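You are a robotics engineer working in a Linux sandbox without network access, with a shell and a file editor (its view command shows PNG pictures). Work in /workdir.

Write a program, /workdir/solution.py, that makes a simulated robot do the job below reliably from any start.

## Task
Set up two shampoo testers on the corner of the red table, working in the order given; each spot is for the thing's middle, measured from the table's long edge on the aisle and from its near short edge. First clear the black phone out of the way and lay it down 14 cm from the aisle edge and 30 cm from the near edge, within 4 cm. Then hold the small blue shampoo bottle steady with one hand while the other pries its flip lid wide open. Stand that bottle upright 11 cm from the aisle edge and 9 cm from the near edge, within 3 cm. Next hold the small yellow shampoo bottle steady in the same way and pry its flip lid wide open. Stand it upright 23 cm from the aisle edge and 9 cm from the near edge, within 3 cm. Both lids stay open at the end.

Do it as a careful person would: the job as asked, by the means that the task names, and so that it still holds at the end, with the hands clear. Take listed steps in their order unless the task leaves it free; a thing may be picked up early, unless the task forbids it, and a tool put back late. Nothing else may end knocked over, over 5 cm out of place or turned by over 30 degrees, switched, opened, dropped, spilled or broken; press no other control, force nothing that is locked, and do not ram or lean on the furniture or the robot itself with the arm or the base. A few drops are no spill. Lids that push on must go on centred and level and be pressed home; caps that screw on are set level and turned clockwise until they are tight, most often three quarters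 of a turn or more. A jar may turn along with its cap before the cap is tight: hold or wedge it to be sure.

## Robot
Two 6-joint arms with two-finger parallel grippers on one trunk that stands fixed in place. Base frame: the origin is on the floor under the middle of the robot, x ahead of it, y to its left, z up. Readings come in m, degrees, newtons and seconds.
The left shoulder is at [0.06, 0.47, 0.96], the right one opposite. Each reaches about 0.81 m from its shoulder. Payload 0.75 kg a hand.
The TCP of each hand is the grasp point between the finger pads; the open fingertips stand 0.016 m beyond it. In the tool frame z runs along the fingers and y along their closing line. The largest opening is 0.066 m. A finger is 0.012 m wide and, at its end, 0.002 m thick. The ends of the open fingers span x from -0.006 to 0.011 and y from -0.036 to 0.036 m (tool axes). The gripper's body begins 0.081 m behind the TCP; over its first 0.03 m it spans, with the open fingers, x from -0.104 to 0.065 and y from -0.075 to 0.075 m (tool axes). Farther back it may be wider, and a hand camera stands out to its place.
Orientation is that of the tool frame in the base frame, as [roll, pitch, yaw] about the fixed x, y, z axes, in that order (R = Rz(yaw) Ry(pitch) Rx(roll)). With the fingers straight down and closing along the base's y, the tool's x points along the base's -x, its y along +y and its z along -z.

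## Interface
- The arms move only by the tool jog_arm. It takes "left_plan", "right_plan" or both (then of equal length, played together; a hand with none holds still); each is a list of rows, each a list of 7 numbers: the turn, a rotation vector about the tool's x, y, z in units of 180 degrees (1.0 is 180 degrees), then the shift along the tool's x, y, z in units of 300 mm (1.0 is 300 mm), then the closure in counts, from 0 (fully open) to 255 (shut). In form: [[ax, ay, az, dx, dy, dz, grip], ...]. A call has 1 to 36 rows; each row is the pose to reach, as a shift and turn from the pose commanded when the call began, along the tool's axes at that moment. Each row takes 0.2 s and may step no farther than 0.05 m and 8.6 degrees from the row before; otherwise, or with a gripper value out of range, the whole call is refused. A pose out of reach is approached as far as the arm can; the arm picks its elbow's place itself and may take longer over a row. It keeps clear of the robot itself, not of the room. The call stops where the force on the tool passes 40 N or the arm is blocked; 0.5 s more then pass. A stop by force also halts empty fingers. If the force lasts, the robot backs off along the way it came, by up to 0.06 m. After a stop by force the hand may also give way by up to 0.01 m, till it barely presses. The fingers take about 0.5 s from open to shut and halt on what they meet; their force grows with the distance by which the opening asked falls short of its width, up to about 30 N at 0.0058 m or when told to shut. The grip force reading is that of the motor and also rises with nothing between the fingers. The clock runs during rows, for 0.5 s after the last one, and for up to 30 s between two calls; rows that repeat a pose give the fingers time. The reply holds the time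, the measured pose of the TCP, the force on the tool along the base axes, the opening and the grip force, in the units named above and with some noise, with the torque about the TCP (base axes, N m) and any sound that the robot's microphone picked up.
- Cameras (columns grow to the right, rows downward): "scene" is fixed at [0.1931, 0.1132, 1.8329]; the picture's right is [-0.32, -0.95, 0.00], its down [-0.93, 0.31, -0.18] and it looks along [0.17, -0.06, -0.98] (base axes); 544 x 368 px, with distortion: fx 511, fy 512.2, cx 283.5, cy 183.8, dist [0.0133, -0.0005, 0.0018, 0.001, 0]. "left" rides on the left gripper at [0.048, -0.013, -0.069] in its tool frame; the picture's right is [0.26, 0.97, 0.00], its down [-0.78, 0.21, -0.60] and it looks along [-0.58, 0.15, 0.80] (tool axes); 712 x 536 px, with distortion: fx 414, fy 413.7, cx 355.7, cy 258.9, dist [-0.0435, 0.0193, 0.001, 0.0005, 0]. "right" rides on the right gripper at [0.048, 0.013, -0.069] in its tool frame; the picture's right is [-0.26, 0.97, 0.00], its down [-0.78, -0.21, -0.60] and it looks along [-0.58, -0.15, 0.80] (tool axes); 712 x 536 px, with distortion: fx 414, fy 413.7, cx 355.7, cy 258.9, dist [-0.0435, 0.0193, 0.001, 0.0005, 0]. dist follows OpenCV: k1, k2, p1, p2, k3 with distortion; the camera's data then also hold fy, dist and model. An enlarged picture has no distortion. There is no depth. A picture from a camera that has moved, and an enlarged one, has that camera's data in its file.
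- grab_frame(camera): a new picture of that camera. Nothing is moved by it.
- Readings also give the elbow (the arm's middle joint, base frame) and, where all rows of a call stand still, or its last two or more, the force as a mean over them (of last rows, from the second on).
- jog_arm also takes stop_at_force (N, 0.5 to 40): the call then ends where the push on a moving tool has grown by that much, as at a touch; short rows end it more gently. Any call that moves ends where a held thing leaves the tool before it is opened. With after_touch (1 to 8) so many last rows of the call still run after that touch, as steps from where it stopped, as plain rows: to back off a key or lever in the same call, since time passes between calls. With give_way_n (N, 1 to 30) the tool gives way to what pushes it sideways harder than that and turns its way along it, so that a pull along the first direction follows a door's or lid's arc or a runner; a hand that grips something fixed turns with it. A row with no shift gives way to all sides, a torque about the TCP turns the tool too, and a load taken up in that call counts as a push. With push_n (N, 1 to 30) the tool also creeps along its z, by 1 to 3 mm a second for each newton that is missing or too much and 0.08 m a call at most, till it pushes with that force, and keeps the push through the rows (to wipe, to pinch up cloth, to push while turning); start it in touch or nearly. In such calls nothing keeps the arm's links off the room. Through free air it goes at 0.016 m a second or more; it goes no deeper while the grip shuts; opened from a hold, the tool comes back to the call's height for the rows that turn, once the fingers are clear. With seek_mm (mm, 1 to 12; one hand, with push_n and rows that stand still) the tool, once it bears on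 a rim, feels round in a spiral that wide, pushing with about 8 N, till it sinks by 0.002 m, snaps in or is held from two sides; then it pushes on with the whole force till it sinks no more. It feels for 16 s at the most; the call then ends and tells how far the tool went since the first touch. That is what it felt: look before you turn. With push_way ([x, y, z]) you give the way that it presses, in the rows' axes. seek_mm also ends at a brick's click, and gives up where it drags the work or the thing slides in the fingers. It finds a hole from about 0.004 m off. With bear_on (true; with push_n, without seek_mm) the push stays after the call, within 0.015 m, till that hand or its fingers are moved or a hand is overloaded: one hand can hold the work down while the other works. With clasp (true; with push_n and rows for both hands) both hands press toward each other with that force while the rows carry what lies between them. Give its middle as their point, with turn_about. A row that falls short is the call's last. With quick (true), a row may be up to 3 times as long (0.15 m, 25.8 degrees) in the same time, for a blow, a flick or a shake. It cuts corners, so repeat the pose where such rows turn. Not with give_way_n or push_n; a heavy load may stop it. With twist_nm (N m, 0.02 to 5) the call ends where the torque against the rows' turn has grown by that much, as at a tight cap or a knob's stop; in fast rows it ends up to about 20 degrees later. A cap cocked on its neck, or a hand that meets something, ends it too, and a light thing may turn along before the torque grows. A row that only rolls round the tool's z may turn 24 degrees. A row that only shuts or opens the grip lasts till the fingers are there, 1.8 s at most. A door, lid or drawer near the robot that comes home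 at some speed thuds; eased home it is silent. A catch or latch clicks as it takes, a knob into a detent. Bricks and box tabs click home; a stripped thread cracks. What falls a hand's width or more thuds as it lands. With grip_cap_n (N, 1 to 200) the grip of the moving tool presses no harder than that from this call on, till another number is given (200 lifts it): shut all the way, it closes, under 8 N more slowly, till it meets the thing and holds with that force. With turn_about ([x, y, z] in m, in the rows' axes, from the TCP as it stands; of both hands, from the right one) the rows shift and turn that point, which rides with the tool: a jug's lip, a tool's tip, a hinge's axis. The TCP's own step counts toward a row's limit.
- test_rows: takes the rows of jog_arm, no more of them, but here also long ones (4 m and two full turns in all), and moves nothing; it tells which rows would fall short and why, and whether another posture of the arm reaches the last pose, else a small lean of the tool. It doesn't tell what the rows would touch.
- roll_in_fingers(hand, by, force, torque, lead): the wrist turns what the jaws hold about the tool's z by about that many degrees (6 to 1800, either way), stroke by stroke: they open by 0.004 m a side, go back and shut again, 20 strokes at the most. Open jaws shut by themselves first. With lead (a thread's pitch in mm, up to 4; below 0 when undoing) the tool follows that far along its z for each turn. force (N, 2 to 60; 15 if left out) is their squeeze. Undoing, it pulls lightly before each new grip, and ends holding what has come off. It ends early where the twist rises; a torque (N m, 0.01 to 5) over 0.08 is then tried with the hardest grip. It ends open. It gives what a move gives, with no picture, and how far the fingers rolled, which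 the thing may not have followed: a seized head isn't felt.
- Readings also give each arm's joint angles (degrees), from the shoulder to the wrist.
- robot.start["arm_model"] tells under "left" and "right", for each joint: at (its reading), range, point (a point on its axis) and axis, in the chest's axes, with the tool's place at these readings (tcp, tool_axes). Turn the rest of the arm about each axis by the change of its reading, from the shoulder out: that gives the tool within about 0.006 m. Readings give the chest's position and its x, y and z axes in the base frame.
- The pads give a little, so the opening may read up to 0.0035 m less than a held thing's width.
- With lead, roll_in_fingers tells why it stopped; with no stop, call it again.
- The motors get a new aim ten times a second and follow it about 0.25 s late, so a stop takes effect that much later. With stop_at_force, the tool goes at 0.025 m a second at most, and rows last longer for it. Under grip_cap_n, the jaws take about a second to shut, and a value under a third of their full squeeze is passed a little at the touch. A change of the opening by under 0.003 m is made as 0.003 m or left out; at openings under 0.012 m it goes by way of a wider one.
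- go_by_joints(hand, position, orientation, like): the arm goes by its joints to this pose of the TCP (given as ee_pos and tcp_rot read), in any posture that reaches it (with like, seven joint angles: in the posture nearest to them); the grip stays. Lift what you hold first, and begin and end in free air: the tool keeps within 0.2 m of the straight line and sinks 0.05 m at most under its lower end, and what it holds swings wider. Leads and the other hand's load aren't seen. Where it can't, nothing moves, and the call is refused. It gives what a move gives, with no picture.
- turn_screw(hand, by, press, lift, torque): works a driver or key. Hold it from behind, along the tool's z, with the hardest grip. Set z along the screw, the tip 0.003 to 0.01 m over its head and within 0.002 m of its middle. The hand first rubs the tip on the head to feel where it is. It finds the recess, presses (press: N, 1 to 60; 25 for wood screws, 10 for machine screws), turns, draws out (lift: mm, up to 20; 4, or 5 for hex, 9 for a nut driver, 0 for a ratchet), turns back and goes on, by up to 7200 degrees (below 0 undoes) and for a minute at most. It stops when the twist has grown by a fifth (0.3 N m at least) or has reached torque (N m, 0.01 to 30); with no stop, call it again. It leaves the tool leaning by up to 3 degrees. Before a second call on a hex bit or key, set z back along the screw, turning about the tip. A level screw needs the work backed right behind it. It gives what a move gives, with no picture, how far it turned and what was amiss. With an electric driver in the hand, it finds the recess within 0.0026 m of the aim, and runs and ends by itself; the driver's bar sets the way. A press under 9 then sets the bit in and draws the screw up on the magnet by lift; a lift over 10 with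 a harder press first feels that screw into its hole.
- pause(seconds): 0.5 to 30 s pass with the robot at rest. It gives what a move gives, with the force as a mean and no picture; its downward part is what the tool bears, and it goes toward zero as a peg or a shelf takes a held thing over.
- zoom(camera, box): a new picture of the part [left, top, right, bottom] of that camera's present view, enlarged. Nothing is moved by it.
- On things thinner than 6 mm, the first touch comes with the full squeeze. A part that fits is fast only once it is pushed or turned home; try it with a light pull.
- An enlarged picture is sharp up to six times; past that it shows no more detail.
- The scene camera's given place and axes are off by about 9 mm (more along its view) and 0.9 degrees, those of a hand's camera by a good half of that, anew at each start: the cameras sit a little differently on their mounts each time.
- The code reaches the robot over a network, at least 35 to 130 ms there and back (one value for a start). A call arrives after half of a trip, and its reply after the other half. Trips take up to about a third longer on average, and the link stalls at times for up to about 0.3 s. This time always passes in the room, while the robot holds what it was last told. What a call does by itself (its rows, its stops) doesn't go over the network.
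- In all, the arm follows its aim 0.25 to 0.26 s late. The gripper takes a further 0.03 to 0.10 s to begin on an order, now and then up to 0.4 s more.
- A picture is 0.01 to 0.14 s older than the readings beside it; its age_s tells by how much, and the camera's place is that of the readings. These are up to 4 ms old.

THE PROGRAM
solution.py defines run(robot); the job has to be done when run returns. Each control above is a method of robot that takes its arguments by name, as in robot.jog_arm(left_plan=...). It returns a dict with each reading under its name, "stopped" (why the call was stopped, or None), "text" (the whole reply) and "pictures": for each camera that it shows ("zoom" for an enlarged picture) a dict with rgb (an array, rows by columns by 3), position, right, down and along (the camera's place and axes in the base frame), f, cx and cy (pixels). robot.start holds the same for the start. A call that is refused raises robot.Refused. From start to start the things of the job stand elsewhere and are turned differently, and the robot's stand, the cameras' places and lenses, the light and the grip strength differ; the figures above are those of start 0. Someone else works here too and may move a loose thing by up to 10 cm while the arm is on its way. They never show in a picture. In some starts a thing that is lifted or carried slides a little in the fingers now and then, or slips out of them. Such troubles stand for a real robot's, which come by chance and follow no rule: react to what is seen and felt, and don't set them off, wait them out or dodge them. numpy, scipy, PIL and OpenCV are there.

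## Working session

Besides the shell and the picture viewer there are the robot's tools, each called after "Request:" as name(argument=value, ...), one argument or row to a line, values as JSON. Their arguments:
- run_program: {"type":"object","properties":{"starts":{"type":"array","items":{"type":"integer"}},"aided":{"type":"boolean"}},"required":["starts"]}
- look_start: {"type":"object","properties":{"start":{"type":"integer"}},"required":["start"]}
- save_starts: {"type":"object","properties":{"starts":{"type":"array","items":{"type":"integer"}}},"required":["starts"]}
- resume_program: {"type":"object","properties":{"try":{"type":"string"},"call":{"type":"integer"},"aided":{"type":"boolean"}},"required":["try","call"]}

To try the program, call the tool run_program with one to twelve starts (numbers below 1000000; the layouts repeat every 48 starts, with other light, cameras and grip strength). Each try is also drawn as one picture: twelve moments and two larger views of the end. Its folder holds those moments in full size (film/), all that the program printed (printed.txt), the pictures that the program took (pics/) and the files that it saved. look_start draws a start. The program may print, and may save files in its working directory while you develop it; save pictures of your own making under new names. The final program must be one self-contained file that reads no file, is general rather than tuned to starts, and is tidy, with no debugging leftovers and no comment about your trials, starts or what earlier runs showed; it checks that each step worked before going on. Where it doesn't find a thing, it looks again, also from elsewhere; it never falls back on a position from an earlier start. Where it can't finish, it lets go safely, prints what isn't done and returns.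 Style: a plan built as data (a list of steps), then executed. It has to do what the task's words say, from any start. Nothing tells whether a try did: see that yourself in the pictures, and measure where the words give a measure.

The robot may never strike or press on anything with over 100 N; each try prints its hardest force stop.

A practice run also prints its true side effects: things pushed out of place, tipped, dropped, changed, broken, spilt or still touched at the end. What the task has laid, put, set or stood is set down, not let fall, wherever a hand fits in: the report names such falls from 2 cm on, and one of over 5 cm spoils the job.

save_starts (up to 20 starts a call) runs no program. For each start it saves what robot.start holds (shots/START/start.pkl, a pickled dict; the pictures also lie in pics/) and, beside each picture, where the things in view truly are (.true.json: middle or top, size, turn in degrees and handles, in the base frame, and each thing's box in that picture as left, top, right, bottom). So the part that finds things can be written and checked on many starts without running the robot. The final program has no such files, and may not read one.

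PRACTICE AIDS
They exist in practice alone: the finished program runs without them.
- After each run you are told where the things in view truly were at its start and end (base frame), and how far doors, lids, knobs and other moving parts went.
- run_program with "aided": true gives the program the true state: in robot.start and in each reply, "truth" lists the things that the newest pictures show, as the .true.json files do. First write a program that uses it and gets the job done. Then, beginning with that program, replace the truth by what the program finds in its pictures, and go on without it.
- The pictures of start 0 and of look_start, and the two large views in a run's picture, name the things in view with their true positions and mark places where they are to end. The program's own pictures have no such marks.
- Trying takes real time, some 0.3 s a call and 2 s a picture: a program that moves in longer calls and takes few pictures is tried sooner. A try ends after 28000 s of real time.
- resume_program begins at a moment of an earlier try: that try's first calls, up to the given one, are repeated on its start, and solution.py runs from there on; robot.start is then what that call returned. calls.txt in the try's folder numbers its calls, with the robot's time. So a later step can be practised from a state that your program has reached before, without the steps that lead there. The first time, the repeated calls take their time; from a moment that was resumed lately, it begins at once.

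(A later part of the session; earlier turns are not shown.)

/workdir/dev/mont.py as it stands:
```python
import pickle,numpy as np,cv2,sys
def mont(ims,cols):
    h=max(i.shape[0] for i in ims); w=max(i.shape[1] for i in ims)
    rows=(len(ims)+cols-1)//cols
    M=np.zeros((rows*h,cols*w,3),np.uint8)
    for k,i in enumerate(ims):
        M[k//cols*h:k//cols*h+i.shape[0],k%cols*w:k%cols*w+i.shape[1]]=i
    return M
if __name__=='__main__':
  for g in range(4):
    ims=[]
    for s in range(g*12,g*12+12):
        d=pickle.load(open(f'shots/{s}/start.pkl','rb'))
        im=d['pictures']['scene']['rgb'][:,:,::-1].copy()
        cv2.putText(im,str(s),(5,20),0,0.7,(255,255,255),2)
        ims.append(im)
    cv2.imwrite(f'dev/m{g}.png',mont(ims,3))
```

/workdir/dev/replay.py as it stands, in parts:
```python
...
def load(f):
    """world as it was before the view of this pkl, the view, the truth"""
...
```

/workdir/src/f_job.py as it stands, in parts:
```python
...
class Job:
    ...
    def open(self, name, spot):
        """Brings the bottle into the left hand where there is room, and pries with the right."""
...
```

View /workdir/runs/023_start121/film.png

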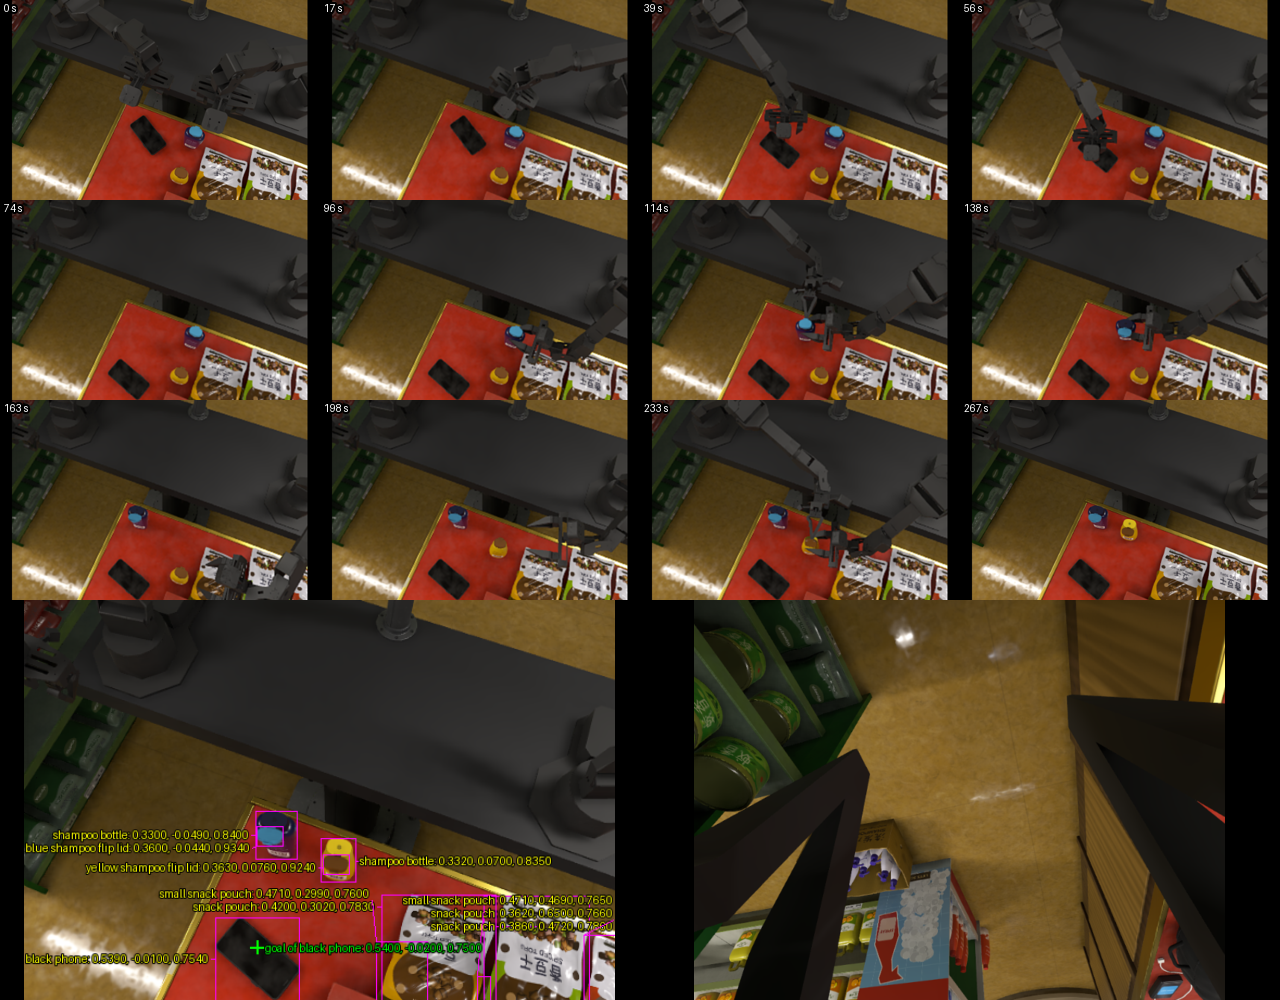

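Request:
run_program(
  starts=[124,125,126,127,128,129,130,131,132,133,134,135],
  aided=false,
)

```text
start 124: the program ran to its end; ended at 251 s after 156 calls; force stops 0; side effects: none; picture: runs/024_start124/film.png
truly, at the start (base frame, m): black phone middle [0.422, 0.069, 0.754], turned -91.0 degrees; red table front corner top [0.53, 0.06, 0.75], turned -90.0 degrees; shampoo bottle middle [0.294, 0.13, 0.84], turned -90.0 degrees; blue shampoo flip lid middle [0.294, 0.13, 0.935], turned to -0.0 degrees (shut 0.0, open 150.0); shampoo bottle middle [0.411, 0.177, 0.835], turned 52.0 degrees; yellow shampoo flip lid middle [0.411, 0.177, 0.925], turned to -0.0 degrees (shut 0.0, open 150.0); snack pouch middle [0.42, 0.352, 0.783], turned -90.0 degrees; small snack pouch middle [0.471, 0.349, 0.76], turned -90.0 degrees; black phone side key middle [0.447, 0.03, 0.754], slid to -0.0 (shut 0.0, open 0.001); black phone volume key middle [0.455, 0.106, 0.754], slid to -0.0 (shut 0.0, open 0.001); snack pouch middle [0.386, 0.522, 0.786], turned -89.0 degrees; small snack pouch middle [0.471, 0.519, 0.765], turned -90.0 degrees
truly, at the end (base frame, m): black phone middle [0.535, 0.038, 0.754], turned -91.0 degrees; red table front corner top [0.53, 0.06, 0.75], turned -90.0 degrees; shampoo bottle middle [0.332, -0.003, 0.84], turned -69.0 degrees; blue shampoo flip lid middle [0.361, 0.008, 0.934], turned to 150.0 degrees (shut 0.0, open 150.0); shampoo bottle middle [0.329, 0.116, 0.835], turned -61.0 degrees; yellow shampoo flip lid middle [0.356, 0.132, 0.924], turned to 150.0 degrees (shut 0.0, open 150.0); snack pouch middle [0.386, 0.522, 0.786], turned -89.0 degrees; snack pouch middle [0.362, 0.7, 0.766], turned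 -88.0 degrees; small snack pouch middle [0.471, 0.519, 0.765], turned -90.0 degrees; snack pouch middle [0.505, 0.725, 0.827], turned -90.0 degrees; snack pouch middle [0.42, 0.352, 0.783], turned -90.0 degrees; small snack pouch middle [0.471, 0.349, 0.76], turned -90.0 degrees
truly, parts that move: blue shampoo flip lid turns from 0 (shut) to 150 (open) degrees: -0 at the start, -0 to 150 on the way, 150 at the end; yellow shampoo flip lid turns from 0 (shut) to 150 (open) degrees: -0 at the start, -0 to 150 on the way, 150 at the end; black phone side key slides from 0 (shut) to 1 (open) mm: -0 at the start, -0 to -0 on the way, -0 at the end; black phone volume key slides from 0 (shut) to 1 (open) mm: -0 at the start, -0 to -0 on the way, -0 at the end; controller small key slides from 0 (shut) to 2 (open) mm: -0 at the start, -0 to -0 on the way, -0 at the end; controller key slides from 0 (shut) to 2 (open) mm: -0 at the start, -0 to -0 on the way, -0 at the end; controller thumb stick turns from -20 (shut) to 20 (open) degrees: 0 at the start, 0 to 0 on the way, 0 at the end
All steps are done.

start 125: the program ran to its end; ended at 283 s after 179 calls; force stops 0; side effects: none; picture: runs/024_start125/film.png
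truly, at the start (base frame, m): black phone middle [0.442, -0.084, 0.754], turned -26.0 degrees; red table front corner top [0.53, -0.04, 0.75], turned -90.0 degrees; shampoo bottle middle [0.292, -0.007, 0.84], turned -90.0 degrees; blue shampoo flip lid middle [0.292, -0.007, 0.935], turned to -0.0 degrees (shut 0.0, open 150.0); shampoo bottle middle [0.386, 0.079, 0.835], turned -81.0 degrees; yellow shampoo flip lid middle [0.386, 0.079, 0.925], turned to -0.0 degrees (shut 0.0, open 150.0); snack pouch middle [0.42, 0.252, 0.783], turned -90.0 degrees; black phone volume key middle [0.422, -0.038, 0.754], slid to -0.0 (shut 0.0, open 0.001); small snack pouch middle [0.471, 0.249, 0.76], turned -90.0 degrees; black phone side key middle [0.488, -0.078, 0.754], slid to -0.0 (shut 0.0, open 0.001); snack pouch middle [0.386, 0.422, 0.786], turned -89.0 degrees; small snack pouch middle [0.471, 0.419, 0.765], turned -90.0 degrees
truly, at the end (base frame, m): black phone middle [0.539, -0.061, 0.754], turned -26.0 degrees; red table front corner top [0.53, -0.04, 0.75], turned -90.0 degrees; shampoo bottle middle [0.331, -0.1, 0.84], turned -29.0 degrees; blue shampoo flip lid middle [0.346, -0.073, 0.934], turned to 150.0 degrees (shut 0.0, open 150.0); shampoo bottle middle [0.331, 0.021, 0.835], turned -79.0 degrees; yellow shampoo flip lid middle [0.362, 0.026, 0.924], turned to 150.0 degrees (shut 0.0, open 150.0); snack pouch middle [0.362, 0.6, 0.766], turned -88.0 degrees; snack pouch middle [0.386, 0.422, 0.786], turned -89.0 degrees; snack pouch middle [0.505, 0.625, 0.827], turned -90.0 degrees; small snack pouch middle [0.471, 0.419, 0.765], turned -90.0 degrees; snack pouch middle [0.42, 0.252, 0.783], turned -90.0 degrees
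truly, parts that move: blue shampoo flip lid turns from 0 (shut) to 150 (open) degrees: -0 at the start, -0 to 150 on the way, 150 at the end; yellow shampoo flip lid turns from 0 (shut) to 150 (open) degrees: -0 at the start, -0 to 150 on the way, 150 at the end; black phone volume key slides from 0 (shut) to 1 (open) mm: -0 at the start, -0 to -0 on the way, -0 at the end; black phone side key slides from 0 (shut) to 1 (open) mm: -0 at the start, -0 to -0 on the way, -0 at the end; controller small key slides from 0 (shut) to 2 (open) mm: -0 at the start, -0 to -0 on the way, -0 at the end; controller key slides from 0 (shut) to 2 (open) mm: -0 at the start, -0 to -0 on the way, -0 at the end; controller thumb stick turns from -20 (shut) to 20 (open) degrees: 0 at the start, 0 to 0 on the way, 0 at the end
All steps are done.

start 126: the program ran to its end; ended at 250 s after 157 calls; force stops 0; side effects: none; picture: runs/024_start126/film.png
truly, at the start (base frame, m): black phone middle [0.37, -0.078, 0.754], turned 78.0 degrees; red table front corner top [0.53, 0.01, 0.75], turned -90.0 degrees; shampoo bottle middle [0.29, 0.107, 0.84], turned -90.0 degrees; blue shampoo flip lid middle [0.29, 0.107, 0.935], turned to -0.0 degrees (shut 0.0, open 150.0); shampoo bottle middle [0.406, 0.098, 0.835], turned 34.0 degrees; yellow shampoo flip lid middle [0.406, 0.098, 0.925], turned to -0.0 degrees (shut 0.0, open 150.0); black phone volume key middle [0.331, -0.108, 0.754], slid to -0.0 (shut 0.0, open 0.001); black phone side key middle [0.353, -0.035, 0.754], slid to -0.0 (shut 0.0, open 0.001); snack pouch middle [0.42, 0.302, 0.783], turned -90.0 degrees; small snack pouch middle [0.471, 0.299, 0.76], turned -90.0 degrees
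truly, at the end (base frame, m): black phone middle [0.536, -0.013, 0.754], turned 79.0 degrees; red table front corner top [0.53, 0.01, 0.75], turned -90.0 degrees; shampoo bottle middle [0.317, -0.051, 0.84], turned -70.0 degrees; blue shampoo flip lid middle [0.346, -0.04, 0.934], turned to 150.0 degrees (shut 0.0, open 150.0); shampoo bottle middle [0.331, 0.069, 0.835], turned -70.0 degrees; yellow shampoo flip lid middle [0.36, 0.079, 0.924], turned to 150.0 degrees (shut 0.0, open 150.0); snack pouch middle [0.386, 0.472, 0.786], turned -89.0 degrees; snack pouch middle [0.362, 0.65, 0.766], turned -88.0 degrees; small snack pouch middle [0.471, 0.469, 0.765], turned -90.0 degrees; snack pouch middle [0.42, 0.302, 0.783], turned -90.0 degrees; small snack pouch middle [0.471, 0.299, 0.76], turned -90.0 degrees
truly, parts that move: blue shampoo flip lid turns from 0 (shut) to 150 (open) degrees: -0 at the start, -0 to 150 on the way, 150 at the end; yellow shampoo flip lid turns from 0 (shut) to 150 (open) degrees: -0 at the start, -0 to 150 on the way, 150 at the end; black phone volume key slides from 0 (shut) to 1 (open) mm: -0 at the start, -0 to -0 on the way, -0 at the end; black phone side key slides from 0 (shut) to 1 (open) mm: -0 at the start, -0 to -0 on the way, -0 at the end; controller small key slides from 0 (shut) to 2 (open) mm: -0 at the start, -0 to -0 on the way, -0 at the end; controller key slides from 0 (shut) to 2 (open) mm: -0 at the start, -0 to -0 on the way, -0 at the end; controller thumb stick turns from -20 (shut) to 20 (open) degrees: 0 at the start, 0 to 0 on the way, 0 at the end
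All steps are done.

start 127: the program ran to its end; ended at 251 s after 158 calls; force stops 0; side effects: none; picture: runs/024_start127/film.png
truly, at the start (base frame, m): black phone middle [0.373, -0.067, 0.754], turned -71.0 degrees; red table front corner top [0.53, 0.01, 0.75], turned -90.0 degrees; shampoo bottle middle [0.37, 0.105, 0.84], turned -90.0 degrees; blue shampoo flip lid middle [0.37, 0.105, 0.935], turned to -0.0 degrees (shut 0.0, open 150.0); shampoo bottle middle [0.475, 0.116, 0.835], turned -81.0 degrees; yellow shampoo flip lid middle [0.475, 0.116, 0.925], turned to -0.0 degrees (shut 0.0, open 150.0); black phone volume key middle [0.391, -0.021, 0.754], slid to -0.0 (shut 0.0, open 0.001); black phone side key middle [0.41, -0.095, 0.754], slid to -0.0 (shut 0.0, open 0.001); snack pouch middle [0.42, 0.302, 0.783], turned -90.0 degrees; small snack pouch middle [0.471, 0.299, 0.76], turned -90.0 degrees; snack pouch middle [0.386, 0.472, 0.786], turned -89.0 degrees
truly, at the end (base frame, m): black phone middle [0.539, -0.015, 0.754], turned -71.0 degrees; red table front corner top [0.53, 0.01, 0.75], turned -90.0 degrees; shampoo bottle middle [0.329, -0.052, 0.84], turned -78.0 degrees; blue shampoo flip lid middle [0.36, -0.046, 0.934], turned to 150.0 degrees (shut 0.0, open 150.0); shampoo bottle middle [0.331, 0.07, 0.835], turned -81.0 degrees; yellow shampoo flip lid middle [0.361, 0.075, 0.924], turned to 150.0 degrees (shut 0.0, open 150.0); snack pouch middle [0.386, 0.472, 0.786], turned -89.0 degrees; snack pouch middle [0.362, 0.65, 0.766], turned -88.0 degrees; snack pouch middle [0.505, 0.675, 0.827], turned -90.0 degrees; small snack pouch middle [0.471, 0.469, 0.765], turned -90.0 degrees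; snack pouch middle [0.42, 0.302, 0.783], turned -90.0 degrees; small snack pouch middle [0.471, 0.299, 0.76], turned -90.0 degrees
truly, parts that move: blue shampoo flip lid turns from 0 (shut) to 150 (open) degrees: -0 at the start, -0 to 150 on the way, 150 at the end; yellow shampoo flip lid turns from 0 (shut) to 150 (open) degrees: -0 at the start, -0 to 150 on the way, 150 at the end; black phone volume key slides from 0 (shut) to 1 (open) mm: -0 at the start, -0 to -0 on the way, -0 at the end; black phone side key slides from 0 (shut) to 1 (open) mm: -0 at the start, -0 to -0 on the way, -0 at the end; controller small key slides from 0 (shut) to 2 (open) mm: -0 at the start, -0 to -0 on the way, -0 at the end; controller key slides from 0 (shut) to 2 (open) mm: -0 at the start, -0 to -0 on the way, -0 at the end; controller thumb stick turns from -20 (shut) to 20 (open) degrees: 0 at the start, 0 to 0 on the way, 0 at the end
All steps are done.

start 128: the program ran to its end; ended at 319 s after 199 calls; force stops 0; side effects: none; picture: runs/024_start128/film.png
truly, at the start (base frame, m): black phone middle [0.368, -0.073, 0.754], turned 77.0 degrees; red table front corner top [0.53, 0.01, 0.75], turned -90.0 degrees; shampoo bottle middle [0.325, 0.103, 0.84], turned -90.0 degrees; blue shampoo flip lid middle [0.325, 0.103, 0.935], turned to -0.0 degrees (shut 0.0, open 150.0); shampoo bottle middle [0.396, 0.112, 0.835], turned -120.0 degrees; yellow shampoo flip lid middle [0.396, 0.112, 0.925], turned to -0.0 degrees (shut 0.0, open 150.0); snack pouch middle [0.42, 0.302, 0.783], turned -90.0 degrees; black phone volume key middle [0.328, -0.103, 0.754], slid to -0.0 (shut 0.0, open 0.001); black phone side key middle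 [0.351, -0.03, 0.754], slid to -0.0 (shut 0.0, open 0.001); small snack pouch middle [0.471, 0.299, 0.76], turned -90.0 degrees; snack pouch middle [0.386, 0.472, 0.786], turned -89.0 degrees; small snack pouch middle [0.471, 0.469, 0.765], turned -90.0 degrees
truly, at the end (base frame, m): black phone middle [0.538, -0.014, 0.754], turned 78.0 degrees; red table front corner top [0.53, 0.01, 0.75], turned -90.0 degrees; shampoo bottle middle [0.33, -0.049, 0.84], turned -80.0 degrees; blue shampoo flip lid middle [0.361, -0.043, 0.934], turned to 150.0 degrees (shut 0.0, open 150.0); shampoo bottle middle [0.328, 0.072, 0.835], turned -80.0 degrees; yellow shampoo flip lid middle [0.358, 0.077, 0.924], turned to 150.0 degrees (shut 0.0, open 150.0); snack pouch middle [0.386, 0.472, 0.786], turned -89.0 degrees; snack pouch middle [0.362, 0.65, 0.766], turned -88.0 degrees; snack pouch middle [0.505, 0.675, 0.827], turned -90.0 degrees; small snack pouch middle [0.471, 0.469, 0.765], turned -90.0 degrees; snack pouch middle [0.42, 0.302, 0.783], turned -90.0 degrees; small snack pouch middle [0.471, 0.299, 0.76], turned -90.0 degrees
truly, parts that move: blue shampoo flip lid turns from 0 (shut) to 150 (open) degrees: -0 at the start, -0 to 150 on the way, 150 at the end; yellow shampoo flip lid turns from 0 (shut) to 150 (open) degrees: -0 at the start, -0 to 150 on the way, 150 at the end; black phone volume key slides from 0 (shut) to 1 (open) mm: -0 at the start, -0 to -0 on the way, -0 at the end; black phone side key slides from 0 (shut) to 1 (open) mm: -0 at the start, -0 to -0 on the way, -0 at the end; controller small key slides from 0 (shut) to 2 (open) mm: -0 at the start, -0 to -0 on the way, -0 at the end; controller key slides from 0 (shut) to 2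 (open) mm: -0 at the start, -0 to -0 on the way, -0 at the end; controller thumb stick turns from -20 (shut) to 20 (open) degrees: 0 at the start, 0 to 0 on the way, 0 at the end
All steps are done.

start 129: the program ran to its end; ended at 253 s after 158 calls; force stops 0; side effects: none; picture: runs/024_start129/film.png
truly, at the start (base frame, m): black phone middle [0.425, -0.009, 0.754], turned -70.0 degrees; red table front corner top [0.53, 0.01, 0.75], turned -90.0 degrees; shampoo bottle middle [0.33, 0.165, 0.84], turned -90.0 degrees; blue shampoo flip lid middle [0.33, 0.165, 0.935], turned to -0.0 degrees (shut 0.0, open 150.0); shampoo bottle middle [0.412, 0.12, 0.835], turned 79.0 degrees; yellow shampoo flip lid middle [0.412, 0.12, 0.925], turned to -0.0 degrees (shut 0.0, open 150.0); snack pouch middle [0.42, 0.302, 0.783], turned -90.0 degrees; snack pouch middle [0.386, 0.472, 0.786], turned -89.0 degrees; small snack pouch middle [0.471, 0.469, 0.765], turned -90.0 degrees; small snack pouch middle [0.471, 0.299, 0.76], turned -90.0 degrees; black phone side key middle [0.463, -0.036, 0.754], slid to -0.0 (shut 0.0, open 0.001); black phone volume key middle [0.442, 0.038, 0.754], slid to -0.0 (shut 0.0, open 0.001); snack pouch middle [0.703, 0.511, 0.869], turned -90.0 degrees; snack pouch middle [0.505, 0.675, 0.827], turned -90.0 degrees; snack pouch middle [0.362, 0.65, 0.766], turned -88.0 degrees; snack pouch middle [0.765, 0.285, 0.838], turned -90.0 degrees
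truly, at the end (base frame, m): black phone middle [0.537, -0.01, 0.754], turned -69.0 degrees; red table front corner top [0.53, 0.01, 0.75], turned -90.0 degrees; shampoo bottle middle [0.331, -0.049, 0.84], turned -69.0 degrees; blue shampoo flip lid middle [0.36, -0.038, 0.934], turned to 150.0 degrees (shut 0.0, open 150.0); shampoo bottle middle [0.331, 0.072, 0.835], turned -79.0 degrees; yellow shampoo flip lid middle [0.362, 0.078, 0.924], turned to 150.0 degrees (shut 0.0, open 150.0); snack pouch middle [0.42, 0.302, 0.783], turned -90.0 degrees; small snack pouch middle [0.471, 0.299, 0.76], turned -90.0 degrees
truly, parts that move: blue shampoo flip lid turns from 0 (shut) to 150 (open) degrees: -0 at the start, -0 to 150 on the way, 150 at the end; yellow shampoo flip lid turns from 0 (shut) to 150 (open) degrees: -0 at the start, -0 to 150 on the way, 150 at the end; black phone side key slides from 0 (shut) to 1 (open) mm: -0 at the start, -0 to -0 on the way, -0 at the end; black phone volume key slides from 0 (shut) to 1 (open) mm: -0 at the start, -0 to -0 on the way, -0 at the end; controller small key slides from 0 (shut) to 2 (open) mm: -0 at the start, -0 to -0 on the way, -0 at the end; controller key slides from 0 (shut) to 2 (open) mm: -0 at the start, -0 to -0 on the way, -0 at the end; controller thumb stick turns from -20 (shut) to 20 (open) degrees: 0 at the start, 0 to 0 on the way, 0 at the end
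All steps are done.

start 130: the program ran to its end; ended at 252 s after 156 calls; force stops 0; side effects: none; picture: runs/024_start130/film.png
truly, at the start (base frame, m): black phone middle [0.422, -0.042, 0.754], turned 91.0 degrees; red table front corner top [0.53, 0.01, 0.75], turned -90.0 degrees; shampoo bottle middle [0.392, 0.109, 0.84], turned -90.0 degrees; blue shampoo flip lid middle [0.392, 0.109, 0.935], turned to -0.0 degrees (shut 0.0, open 150.0); shampoo bottle middle [0.483, 0.111, 0.835], turned 33.0 degrees; yellow shampoo flip lid middle [0.483, 0.111, 0.925], turned to -0.0 degrees (shut 0.0, open 150.0); black phone volume key middle [0.391, -0.081, 0.754], slid to -0.0 (shut 0.0, open 0.001); black phone side key middle [0.395, -0.005, 0.754], slid to -0.0 (shut 0.0, open 0.001); snack pouch middle [0.42, 0.302, 0.783], turned -90.0 degrees; small snack pouch middle [0.471, 0.299, 0.76], turned -90.0 degrees
truly, at the end (base frame, m): black phone middle [0.539, -0.015, 0.754], turned 92.0 degrees; red table front corner top [0.53, 0.01, 0.75], turned -90.0 degrees; shampoo bottle middle [0.333, -0.05, 0.84], turned -69.0 degrees; blue shampoo flip lid middle [0.362, -0.039, 0.934], turned to 150.0 degrees (shut 0.0, open 150.0); shampoo bottle middle [0.331, 0.07, 0.835], turned -82.0 degrees; yellow shampoo flip lid middle [0.361, 0.074, 0.924], turned to 150.0 degrees (shut 0.0, open 150.0); snack pouch middle [0.386, 0.472, 0.786], turned -89.0 degrees; snack pouch middle [0.362, 0.65, 0.766], turned -88.0 degrees; snack pouch middle [0.505, 0.675, 0.827], turned -90.0 degrees; small snack pouch middle [0.471, 0.469, 0.765], turned -90.0 degrees; snack pouch middle [0.42, 0.302, 0.783], turned -90.0 degrees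; small snack pouch middle [0.471, 0.299, 0.76], turned -90.0 degrees
truly, parts that move: blue shampoo flip lid turns from 0 (shut) to 150 (open) degrees: -0 at the start, -0 to 150 on the way, 150 at the end; yellow shampoo flip lid turns from 0 (shut) to 150 (open) degrees: -0 at the start, -0 to 150 on the way, 150 at the end; black phone volume key slides from 0 (shut) to 1 (open) mm: -0 at the start, -0 to -0 on the way, -0 at the end; black phone side key slides from 0 (shut) to 1 (open) mm: -0 at the start, -0 to -0 on the way, -0 at the end; controller small key slides from 0 (shut) to 2 (open) mm: -0 at the start, -0 to -0 on the way, -0 at the end; controller key slides from 0 (shut) to 2 (open) mm: -0 at the start, -0 to -0 on the way, -0 at the end; controller thumb stick turns from -20 (shut) to 20 (open) degrees: 0 at the start, 0 to 0 on the way, 0 at the end
All steps are done.

start 131: the program ran to its end; ended at 292 s after 178 calls; force stops 0; side effects: none; picture: runs/024_start131/film.png
truly, at the start (base frame, m): black phone middle [0.449, -0.006, 0.754], turned -86.0 degrees; red table front corner top [0.53, 0.06, 0.75], turned -90.0 degrees; shampoo bottle middle [0.396, 0.129, 0.84], turned -90.0 degrees; blue shampoo flip lid middle [0.396, 0.129, 0.935], turned to -0.0 degrees (shut 0.0, open 150.0); shampoo bottle middle [0.483, 0.144, 0.835], turned 4.0 degrees; yellow shampoo flip lid middle [0.483, 0.144, 0.925], turned to -0.0 degrees (shut 0.0, open 150.0); black phone side key middle [0.477, -0.042, 0.754], slid to -0.0 (shut 0.0, open 0.001); black phone volume key middle [0.478, 0.034, 0.754], slid to -0.0 (shut 0.0, open 0.001); snack pouch middle [0.42, 0.352, 0.783], turned -90.0 degrees
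truly, at the end (base frame, m): black phone middle [0.537, 0.035, 0.754], turned -85.0 degrees; red table front corner top [0.53, 0.06, 0.75], turned -90.0 degrees; shampoo bottle middle [0.331, -0.002, 0.84], turned -59.0 degrees; blue shampoo flip lid middle [0.357, 0.014, 0.934], turned to 150.0 degrees (shut 0.0, open 150.0); shampoo bottle middle [0.329, 0.123, 0.835], turned -60.0 degrees; yellow shampoo flip lid middle [0.356, 0.139, 0.924], turned to 150.0 degrees (shut 0.0, open 150.0); snack pouch middle [0.386, 0.522, 0.786], turned -89.0 degrees; snack pouch middle [0.362, 0.7, 0.766], turned -88.0 degrees; small snack pouch middle [0.471, 0.519, 0.765], turned -90.0 degrees; snack pouch middle [0.505, 0.725, 0.827], turned -90.0 degrees; snack pouch middle [0.42, 0.352, 0.783], turned -90.0 degrees; small snack pouch middle [0.471, 0.349, 0.76], turned -90.0 degrees
truly, parts that move: blue shampoo flip lid turns from 0 (shut) to 150 (open) degrees: -0 at the start, -0 to 150 on the way, 150 at the end; yellow shampoo flip lid turns from 0 (shut) to 150 (open) degrees: -0 at the start, -0 to 150 on the way, 150 at the end; black phone side key slides from 0 (shut) to 1 (open) mm: -0 at the start, -0 to -0 on the way, -0 at the end; black phone volume key slides from 0 (shut) to 1 (open) mm: -0 at the start, -0 to -0 on the way, -0 at the end; controller small key slides from 0 (shut) to 2 (open) mm: -0 at the start, -0 to -0 on the way, -0 at the end; controller key slides from 0 (shut) to 2 (open) mm: -0 at the start, -0 to -0 on the way, -0 at the end; controller thumb stick turns from -20 (shut) to 20 (open) degrees: 0 at the start, 0 to 0 on the way, 0 at the end
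All steps are done.

start 132: the program ran to its end; ended at 292 s after 189 calls; force stops 0; side effects: none; picture: runs/024_start132/film.png
truly, at the start (base frame, m): black phone middle [0.451, -0.033, 0.754], turned -82.0 degrees; red table front corner top [0.53, 0.06, 0.75], turned -90.0 degrees; shampoo bottle middle [0.367, 0.067, 0.84], turned -90.0 degrees; blue shampoo flip lid middle [0.367, 0.067, 0.935], turned to -0.0 degrees (shut 0.0, open 150.0); shampoo bottle middle [0.474, 0.166, 0.835], turned -126.0 degrees; yellow shampoo flip lid middle [0.474, 0.166, 0.925], turned to -0.0 degrees (shut 0.0, open 150.0); snack pouch middle [0.42, 0.352, 0.783], turned -90.0 degrees; small snack pouch middle [0.471, 0.349, 0.76], turned -90.0 degrees; black phone side key middle [0.482, -0.067, 0.754], slid to -0.0 (shut 0.0, open 0.001); black phone volume key middle [0.477, 0.009, 0.754], slid to -0.0 (shut 0.0, open 0.001); snack pouch middle [0.386, 0.522, 0.786], turned -89.0 degrees; small snack pouch middle [0.471, 0.519, 0.765], turned -90.0 degrees
truly, at the end (base frame, m): black phone middle [0.54, 0.034, 0.754], turned -81.0 degrees; red table front corner top [0.53, 0.06, 0.75], turned -90.0 degrees; shampoo bottle middle [0.332, -0.001, 0.84], turned -59.0 degrees; blue shampoo flip lid middle [0.359, 0.015, 0.934], turned to 150.0 degrees (shut 0.0, open 150.0); shampoo bottle middle [0.332, 0.119, 0.835], turned -60.0 degrees; yellow shampoo flip lid middle [0.359, 0.135, 0.924], turned to 150.0 degrees (shut 0.0, open 150.0); snack pouch middle [0.386, 0.522, 0.786], turned -89.0 degrees; snack pouch middle [0.362, 0.7, 0.766], turned -88.0 degrees; small snack pouch middle [0.471, 0.519, 0.765], turned -90.0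 degrees; snack pouch middle [0.505, 0.725, 0.827], turned -90.0 degrees; snack pouch middle [0.42, 0.352, 0.783], turned -90.0 degrees; small snack pouch middle [0.471, 0.349, 0.76], turned -90.0 degrees
truly, parts that move: blue shampoo flip lid turns from 0 (shut) to 150 (open) degrees: -0 at the start, -0 to 150 on the way, 150 at the end; yellow shampoo flip lid turns from 0 (shut) to 150 (open) degrees: -0 at the start, -0 to 150 on the way, 150 at the end; black phone side key slides from 0 (shut) to 1 (open) mm: -0 at the start, -0 to -0 on the way, -0 at the end; black phone volume key slides from 0 (shut) to 1 (open) mm: -0 at the start, -0 to -0 on the way, -0 at the end; controller small key slides from 0 (shut) to 2 (open) mm: -0 at the start, -0 to -0 on the way, -0 at the end; controller key slides from 0 (shut) to 2 (open) mm: -0 at the start, -0 to -0 on the way, -0 at the end; controller thumb stick turns from -20 (shut) to 20 (open) degrees: 0 at the start, 0 to 0 on the way, 0 at the end
All steps are done.

start 133: the program ran to its end; ended at 309 s after 189 calls; force stops 0; side effects: none; picture: runs/024_start133/film.png
truly, at the start (base frame, m): black phone middle [0.453, 0.033, 0.754], turned -64.0 degrees; red table front corner top [0.53, 0.06, 0.75], turned -90.0 degrees; shampoo bottle middle [0.328, 0.101, 0.84], turned -90.0 degrees; blue shampoo flip lid middle [0.328, 0.101, 0.935], turned to -0.0 degrees (shut 0.0, open 150.0); shampoo bottle middle [0.435, 0.18, 0.835], turned 118.0 degrees; yellow shampoo flip lid middle [0.435, 0.18, 0.925], turned to -0.0 degrees (shut 0.0, open 150.0); snack pouch middle [0.42, 0.352, 0.783], turned -90.0 degrees; black phone side key middle [0.493, 0.01, 0.754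], slid to -0.0 (shut 0.0, open 0.001); black phone volume key middle [0.465, 0.081, 0.754], slid to -0.0 (shut 0.0, open 0.001); small snack pouch middle [0.471, 0.349, 0.76], turned -90.0 degrees; snack pouch middle [0.386, 0.522, 0.786], turned -89.0 degrees
truly, at the end (base frame, m): black phone middle [0.538, 0.039, 0.754], turned -64.0 degrees; red table front corner top [0.53, 0.06, 0.75], turned -90.0 degrees; shampoo bottle middle [0.324, 0.009, 0.84], turned -43.0 degrees; blue shampoo flip lid middle [0.345, 0.031, 0.934], turned to 149.1 degrees (shut 0.0, open 150.0); shampoo bottle middle [0.33, 0.121, 0.835], turned -59.0 degrees; yellow shampoo flip lid middle [0.357, 0.137, 0.924], turned to 150.0 degrees (shut 0.0, open 150.0); snack pouch middle [0.386, 0.522, 0.786], turned -89.0 degrees; snack pouch middle [0.362, 0.7, 0.766], turned -88.0 degrees; small snack pouch middle [0.471, 0.519, 0.765], turned -90.0 degrees; snack pouch middle [0.505, 0.725, 0.827], turned -90.0 degrees; snack pouch middle [0.42, 0.352, 0.783], turned -90.0 degrees; small snack pouch middle [0.471, 0.349, 0.76], turned -90.0 degrees
truly, parts that move: blue shampoo flip lid turns from 0 (shut) to 150 (open) degrees: -0 at the start, -0 to 150 on the way, 149.1 at the end; yellow shampoo flip lid turns from 0 (shut) to 150 (open) degrees: -0 at the start, -0 to 150 on the way, 150 at the end; black phone side key slides from 0 (shut) to 1 (open) mm: -0 at the start, -0 to -0 on the way, -0 at the end; black phone volume key slides from 0 (shut) to 1 (open) mm: -0 at the start, -0 to -0 on the way, -0 at the end; controller small key slides from 0 (shut) to 2 (open) mm: -0 at the start, -0 to -0 on the way, -0 at the end; controller key slides from 0 (shut) to 2 (open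) mm: -0 at the start, -0 to -0 on the way, -0 at the end; controller thumb stick turns from -20 (shut) to 20 (open) degrees: 0 at the start, 0 to 0 on the way, 0 at the end
All steps are done.

start 134: the program ran to its end; ended at 257 s after 157 calls; force stops 0; side effects: none; picture: runs/024_start134/film.png
truly, at the start (base frame, m): black phone middle [0.457, 0.018, 0.754], turned 130.0 degrees; red table front corner top [0.58, 0.06, 0.75], turned -90.0 degrees; shampoo bottle middle [0.355, 0.16, 0.84], turned -90.0 degrees; blue shampoo flip lid middle [0.355, 0.16, 0.935], turned to -0.0 degrees (shut 0.0, open 150.0); shampoo bottle middle [0.499, 0.176, 0.835], turned -164.0 degrees; yellow shampoo flip lid middle [0.499, 0.176, 0.925], turned to -0.0 degrees (shut 0.0, open 150.0); black phone side key middle [0.413, 0.03, 0.754], slid to -0.0 (shut 0.0, open 0.001); black phone volume key middle [0.457, -0.032, 0.754], slid to -0.0 (shut 0.0, open 0.001); snack pouch middle [0.47, 0.352, 0.783], turned -90.0 degrees; small snack pouch middle [0.521, 0.349, 0.76], turned -90.0 degrees; snack pouch middle [0.436, 0.522, 0.786], turned -89.0 degrees
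truly, at the end (base frame, m): black phone middle [0.583, 0.042, 0.754], turned 139.0 degrees; red table front corner top [0.58, 0.06, 0.75], turned -90.0 degrees; shampoo bottle middle [0.383, -0.001, 0.84], turned -78.0 degrees; blue shampoo flip lid middle [0.414, 0.005, 0.934], turned to 150.0 degrees (shut 0.0, open 150.0); shampoo bottle middle [0.382, 0.12, 0.835], turned -61.0 degrees; yellow shampoo flip lid middle [0.409, 0.135, 0.924], turned to 150.0 degrees (shut 0.0, open 150.0); snack pouch middle [0.436, 0.522, 0.786], turned -89.0 degrees; snack pouch middle [0.412, 0.7, 0.766], turned -88.0 degrees; small snack pouch middle [0.521, 0.519, 0.765], turned -90.0 degrees; snack pouch middle [0.47, 0.352, 0.783], turned -90.0 degrees; snack pouch middle [0.555, 0.725, 0.827], turned -90.0 degrees; small snack pouch middle [0.521, 0.349, 0.76], turned -90.0 degrees
truly, parts that move: blue shampoo flip lid turns from 0 (shut) to 150 (open) degrees: -0 at the start, -0 to 150 on the way, 150 at the end; yellow shampoo flip lid turns from 0 (shut) to 150 (open) degrees: -0 at the start, -0 to 150 on the way, 150 at the end; black phone side key slides from 0 (shut) to 1 (open) mm: -0 at the start, -0 to -0 on the way, -0 at the end; black phone volume key slides from 0 (shut) to 1 (open) mm: -0 at the start, -0 to -0 on the way, -0 at the end; controller small key slides from 0 (shut) to 2 (open) mm: -0 at the start, -0 to -0 on the way, -0 at the end; controller key slides from 0 (shut) to 2 (open) mm: -0 at the start, -0 to -0 on the way, -0 at the end; controller thumb stick turns from -20 (shut) to 20 (open) degrees: 0 at the start, 0 to 0 on the way, 0 at the end
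All steps are done.

start 135: the program ran to its end; ended at 254 s after 159 calls; force stops 0; side effects: none; picture: runs/024_start135/film.png
truly, at the start (base frame, m): black phone middle [0.394, -0.028, 0.754], turned 149.0 degrees; red table front corner top [0.53, 0.01, 0.75], turned -90.0 degrees; shampoo bottle middle [0.286, 0.047, 0.84], turned -90.0 degrees; blue shampoo flip lid middle [0.286, 0.047, 0.935], turned to -0.0 degrees (shut 0.0, open 150.0); shampoo bottle middle [0.415, 0.127, 0.835], turned -128.0 degrees; yellow shampoo flip lid middle [0.415, 0.127, 0.925], turned to -0.0 degrees (shut 0.0, open 150.0); black phone side key middle [0.348, -0.031, 0.754], slid to -0.0 (shut 0.0, open 0.001); black phone volume key middle [0.41, -0.075, 0.754], slid to -0.0 (shut 0.0, open 0.001); snack pouch middle [0.42, 0.302, 0.783], turned -90.0 degrees; small snack pouch middle [0.471, 0.299, 0.76], turned -90.0 degrees; snack pouch middle [0.386, 0.472, 0.786], turned -89.0 degrees
truly, at the end (base frame, m): black phone middle [0.537, -0.014, 0.754], turned 149.0 degrees; red table front corner top [0.53, 0.01, 0.75], turned -90.0 degrees; shampoo bottle middle [0.335, -0.051, 0.84], turned -70.0 degrees; blue shampoo flip lid middle [0.364, -0.04, 0.934], turned to 150.0 degrees (shut 0.0, open 150.0); shampoo bottle middle [0.334, 0.066, 0.835], turned -80.0 degrees; yellow shampoo flip lid middle [0.365, 0.072, 0.924], turned to 150.0 degrees (shut 0.0, open 150.0); snack pouch middle [0.386, 0.472, 0.786], turned -89.0 degrees; snack pouch middle [0.362, 0.65, 0.766], turned -88.0 degrees; snack pouch middle [0.505, 0.675, 0.827], turned -90.0 degrees; small snack pouch middle [0.471, 0.469, 0.765], turned -90.0 degrees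; snack pouch middle [0.42, 0.302, 0.783], turned -90.0 degrees; small snack pouch middle [0.471, 0.299, 0.76], turned -90.0 degrees
truly, parts that move: blue shampoo flip lid turns from 0 (shut) to 150 (open) degrees: -0 at the start, -0 to 150 on the way, 150 at the end; yellow shampoo flip lid turns from 0 (shut) to 150 (open) degrees: -0 at the start, -0 to 150 on the way, 150 at the end; black phone side key slides from 0 (shut) to 1 (open) mm: -0 at the start, -0 to -0 on the way, -0 at the end; black phone volume key slides from 0 (shut) to 1 (open) mm: -0 at the start, -0 to -0 on the way, -0 at the end; controller small key slides from 0 (shut) to 2 (open) mm: -0 at the start, -0 to -0 on the way, -0 at the end; controller key slides from 0 (shut) to 2 (open) mm: -0 at the start, -0 to -0 on the way, -0 at the end; controller thumb stick turns from -20 (shut) to 20 (open) degrees: 0 at the start, 0 to 0 on the way, 0 at the end
All steps are done.
```

View /workdir/runs/024_start133/film.png

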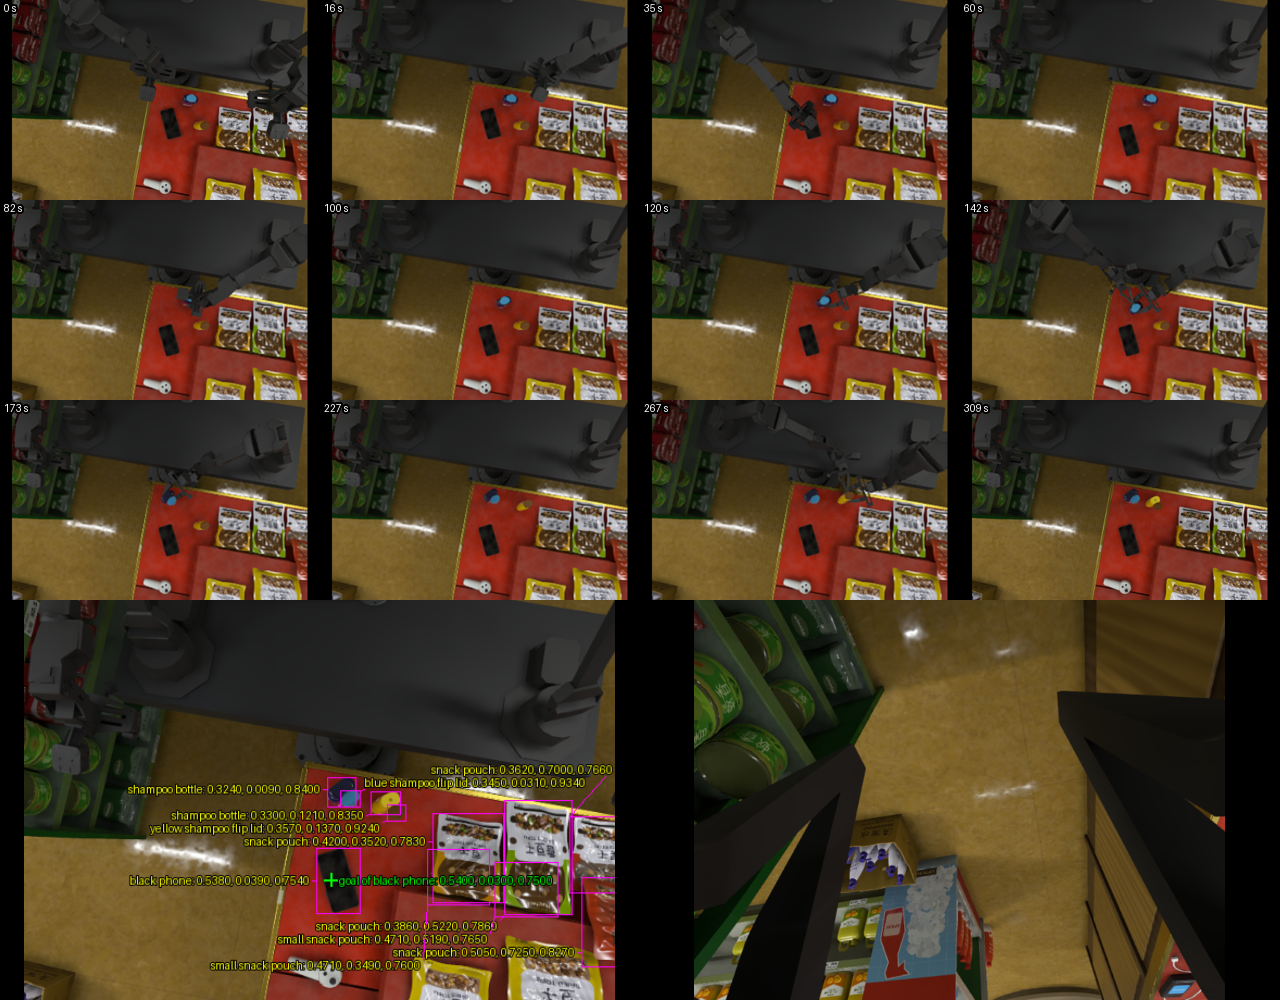

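```bash
cd /workdir; ls runs/024_start133/pics | grep png | tail -42 | tr '\n' ' '; echo; cat dev/mm.py; grep -h "^37 \|^29 " /tmp/st0?.txt
```

```text
072_zoom.png 085_zoom.png 086_zoom.png 087_zoom.png 088_zoom.png 092_zoom.png 096_zoom.png 097_zoom.png 099_left.png 102_zoom.png 110_zoom.png 114_zoom.png 115_zoom.png 116_right.png 127_zoom.png 142_zoom.png 143_zoom.png 144_zoom.png 145_zoom.png 147_zoom.png 151_zoom.png 152_zoom.png 153_left.png 156_zoom.png 169_zoom.png 170_zoom.png 171_zoom.png 172_zoom.png 174_zoom.png 178_zoom.png 179_zoom.png 180_left.png 184_zoom.png 191_zoom.png 195_zoom.png 196_zoom.png 197_right.png 207_zoom.png 219_zoom.png 220_zoom.png 221_zoom.png 222_zoom.png 
import sys,cv2
sys.path.insert(0,'/workdir/dev')
from mont import mont
cols=int(sys.argv[1]); sc=float(sys.argv[2])
ims=[]
for f in sys.argv[3:]:
    im=cv2.imread(f)
    if sc!=1: im=cv2.resize(im,None,fx=sc,fy=sc,interpolation=cv2.INTER_AREA if sc<1 else cv2.INTER_CUBIC)
    cv2.putText(im,f.split('/')[-1][:-4],(4,16),0,0.5,(255,255,255),1); ims.append(im)
cv2.imwrite('/workdir/dev/v.png',mont(ims,cols))
29 27s | p:r p78 o24 n0 ->30,14,-26 c0.5 | b:l p82 o66 n0 ->6,18,-60 c0.5 | b:lF p15 o66 n0 ->6,18,-60 c0.4 PRY -90 0.0 | b:lF p15 o66 n0 ->9,11,-60 c0.4 | y:l p40 o66 n0 ->14,26,-75 c0.4 | y:l p15 o66 n0 ->14,26,-75 c0.3 PRY -90 0.0 | y:l p15 o66 n0 ->9,23,-80 c0.4 # pr25 bl55 bl107 bl87 yl98 yl107 yl107
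37 20s | p:r p52 o24 n0 ->30,14,-64 c0.9 | b:l p70 o66 n0 ->10,18,-60 c0.5 | b:lF p15 o66 n0 ->14,15,-45 c0.5 PRY -90 0.0 | b:lF p15 o66 n0 ->9,11,-50 c0.4 | y:l p82 o66 n0 ->10,29,-60 c1.1 | y:lF p15 o66 n0 ->10,29,-60 c0.3 PRY -90 0.0 | y:lF p15 o66 n0 ->9,23,-60 c0.4 # pr38 bl89 bl110 bl108 yl65 yl137 yl130
```

```bash
cd /workdir; P=runs/024_start133/pics; python3 dev/mm.py 3 0.6 $P/127_zoom.png $P/144_zoom.png $P/171_zoom.png $P/197_right.png $P/207_zoom.png $P/221_zoom.png; python3 - <<'EOF'
import json
for n in (144,171,221):
    j=json.load(open(f'/workdir/runs/024_start133/pics/{n}_zoom.json')); print(n,{k:j[k] for k in j if k in('f','cx','cy','box')})
EOF
```

```text
144 {'f': 2322.5, 'cx': 206.3, 'cy': 229.3}
171 {'f': 2322.5, 'cx': 206.3, 'cy': 229.3}
221 {'f': 2322.5, 'cx': 206.3, 'cy': 229.3}
```

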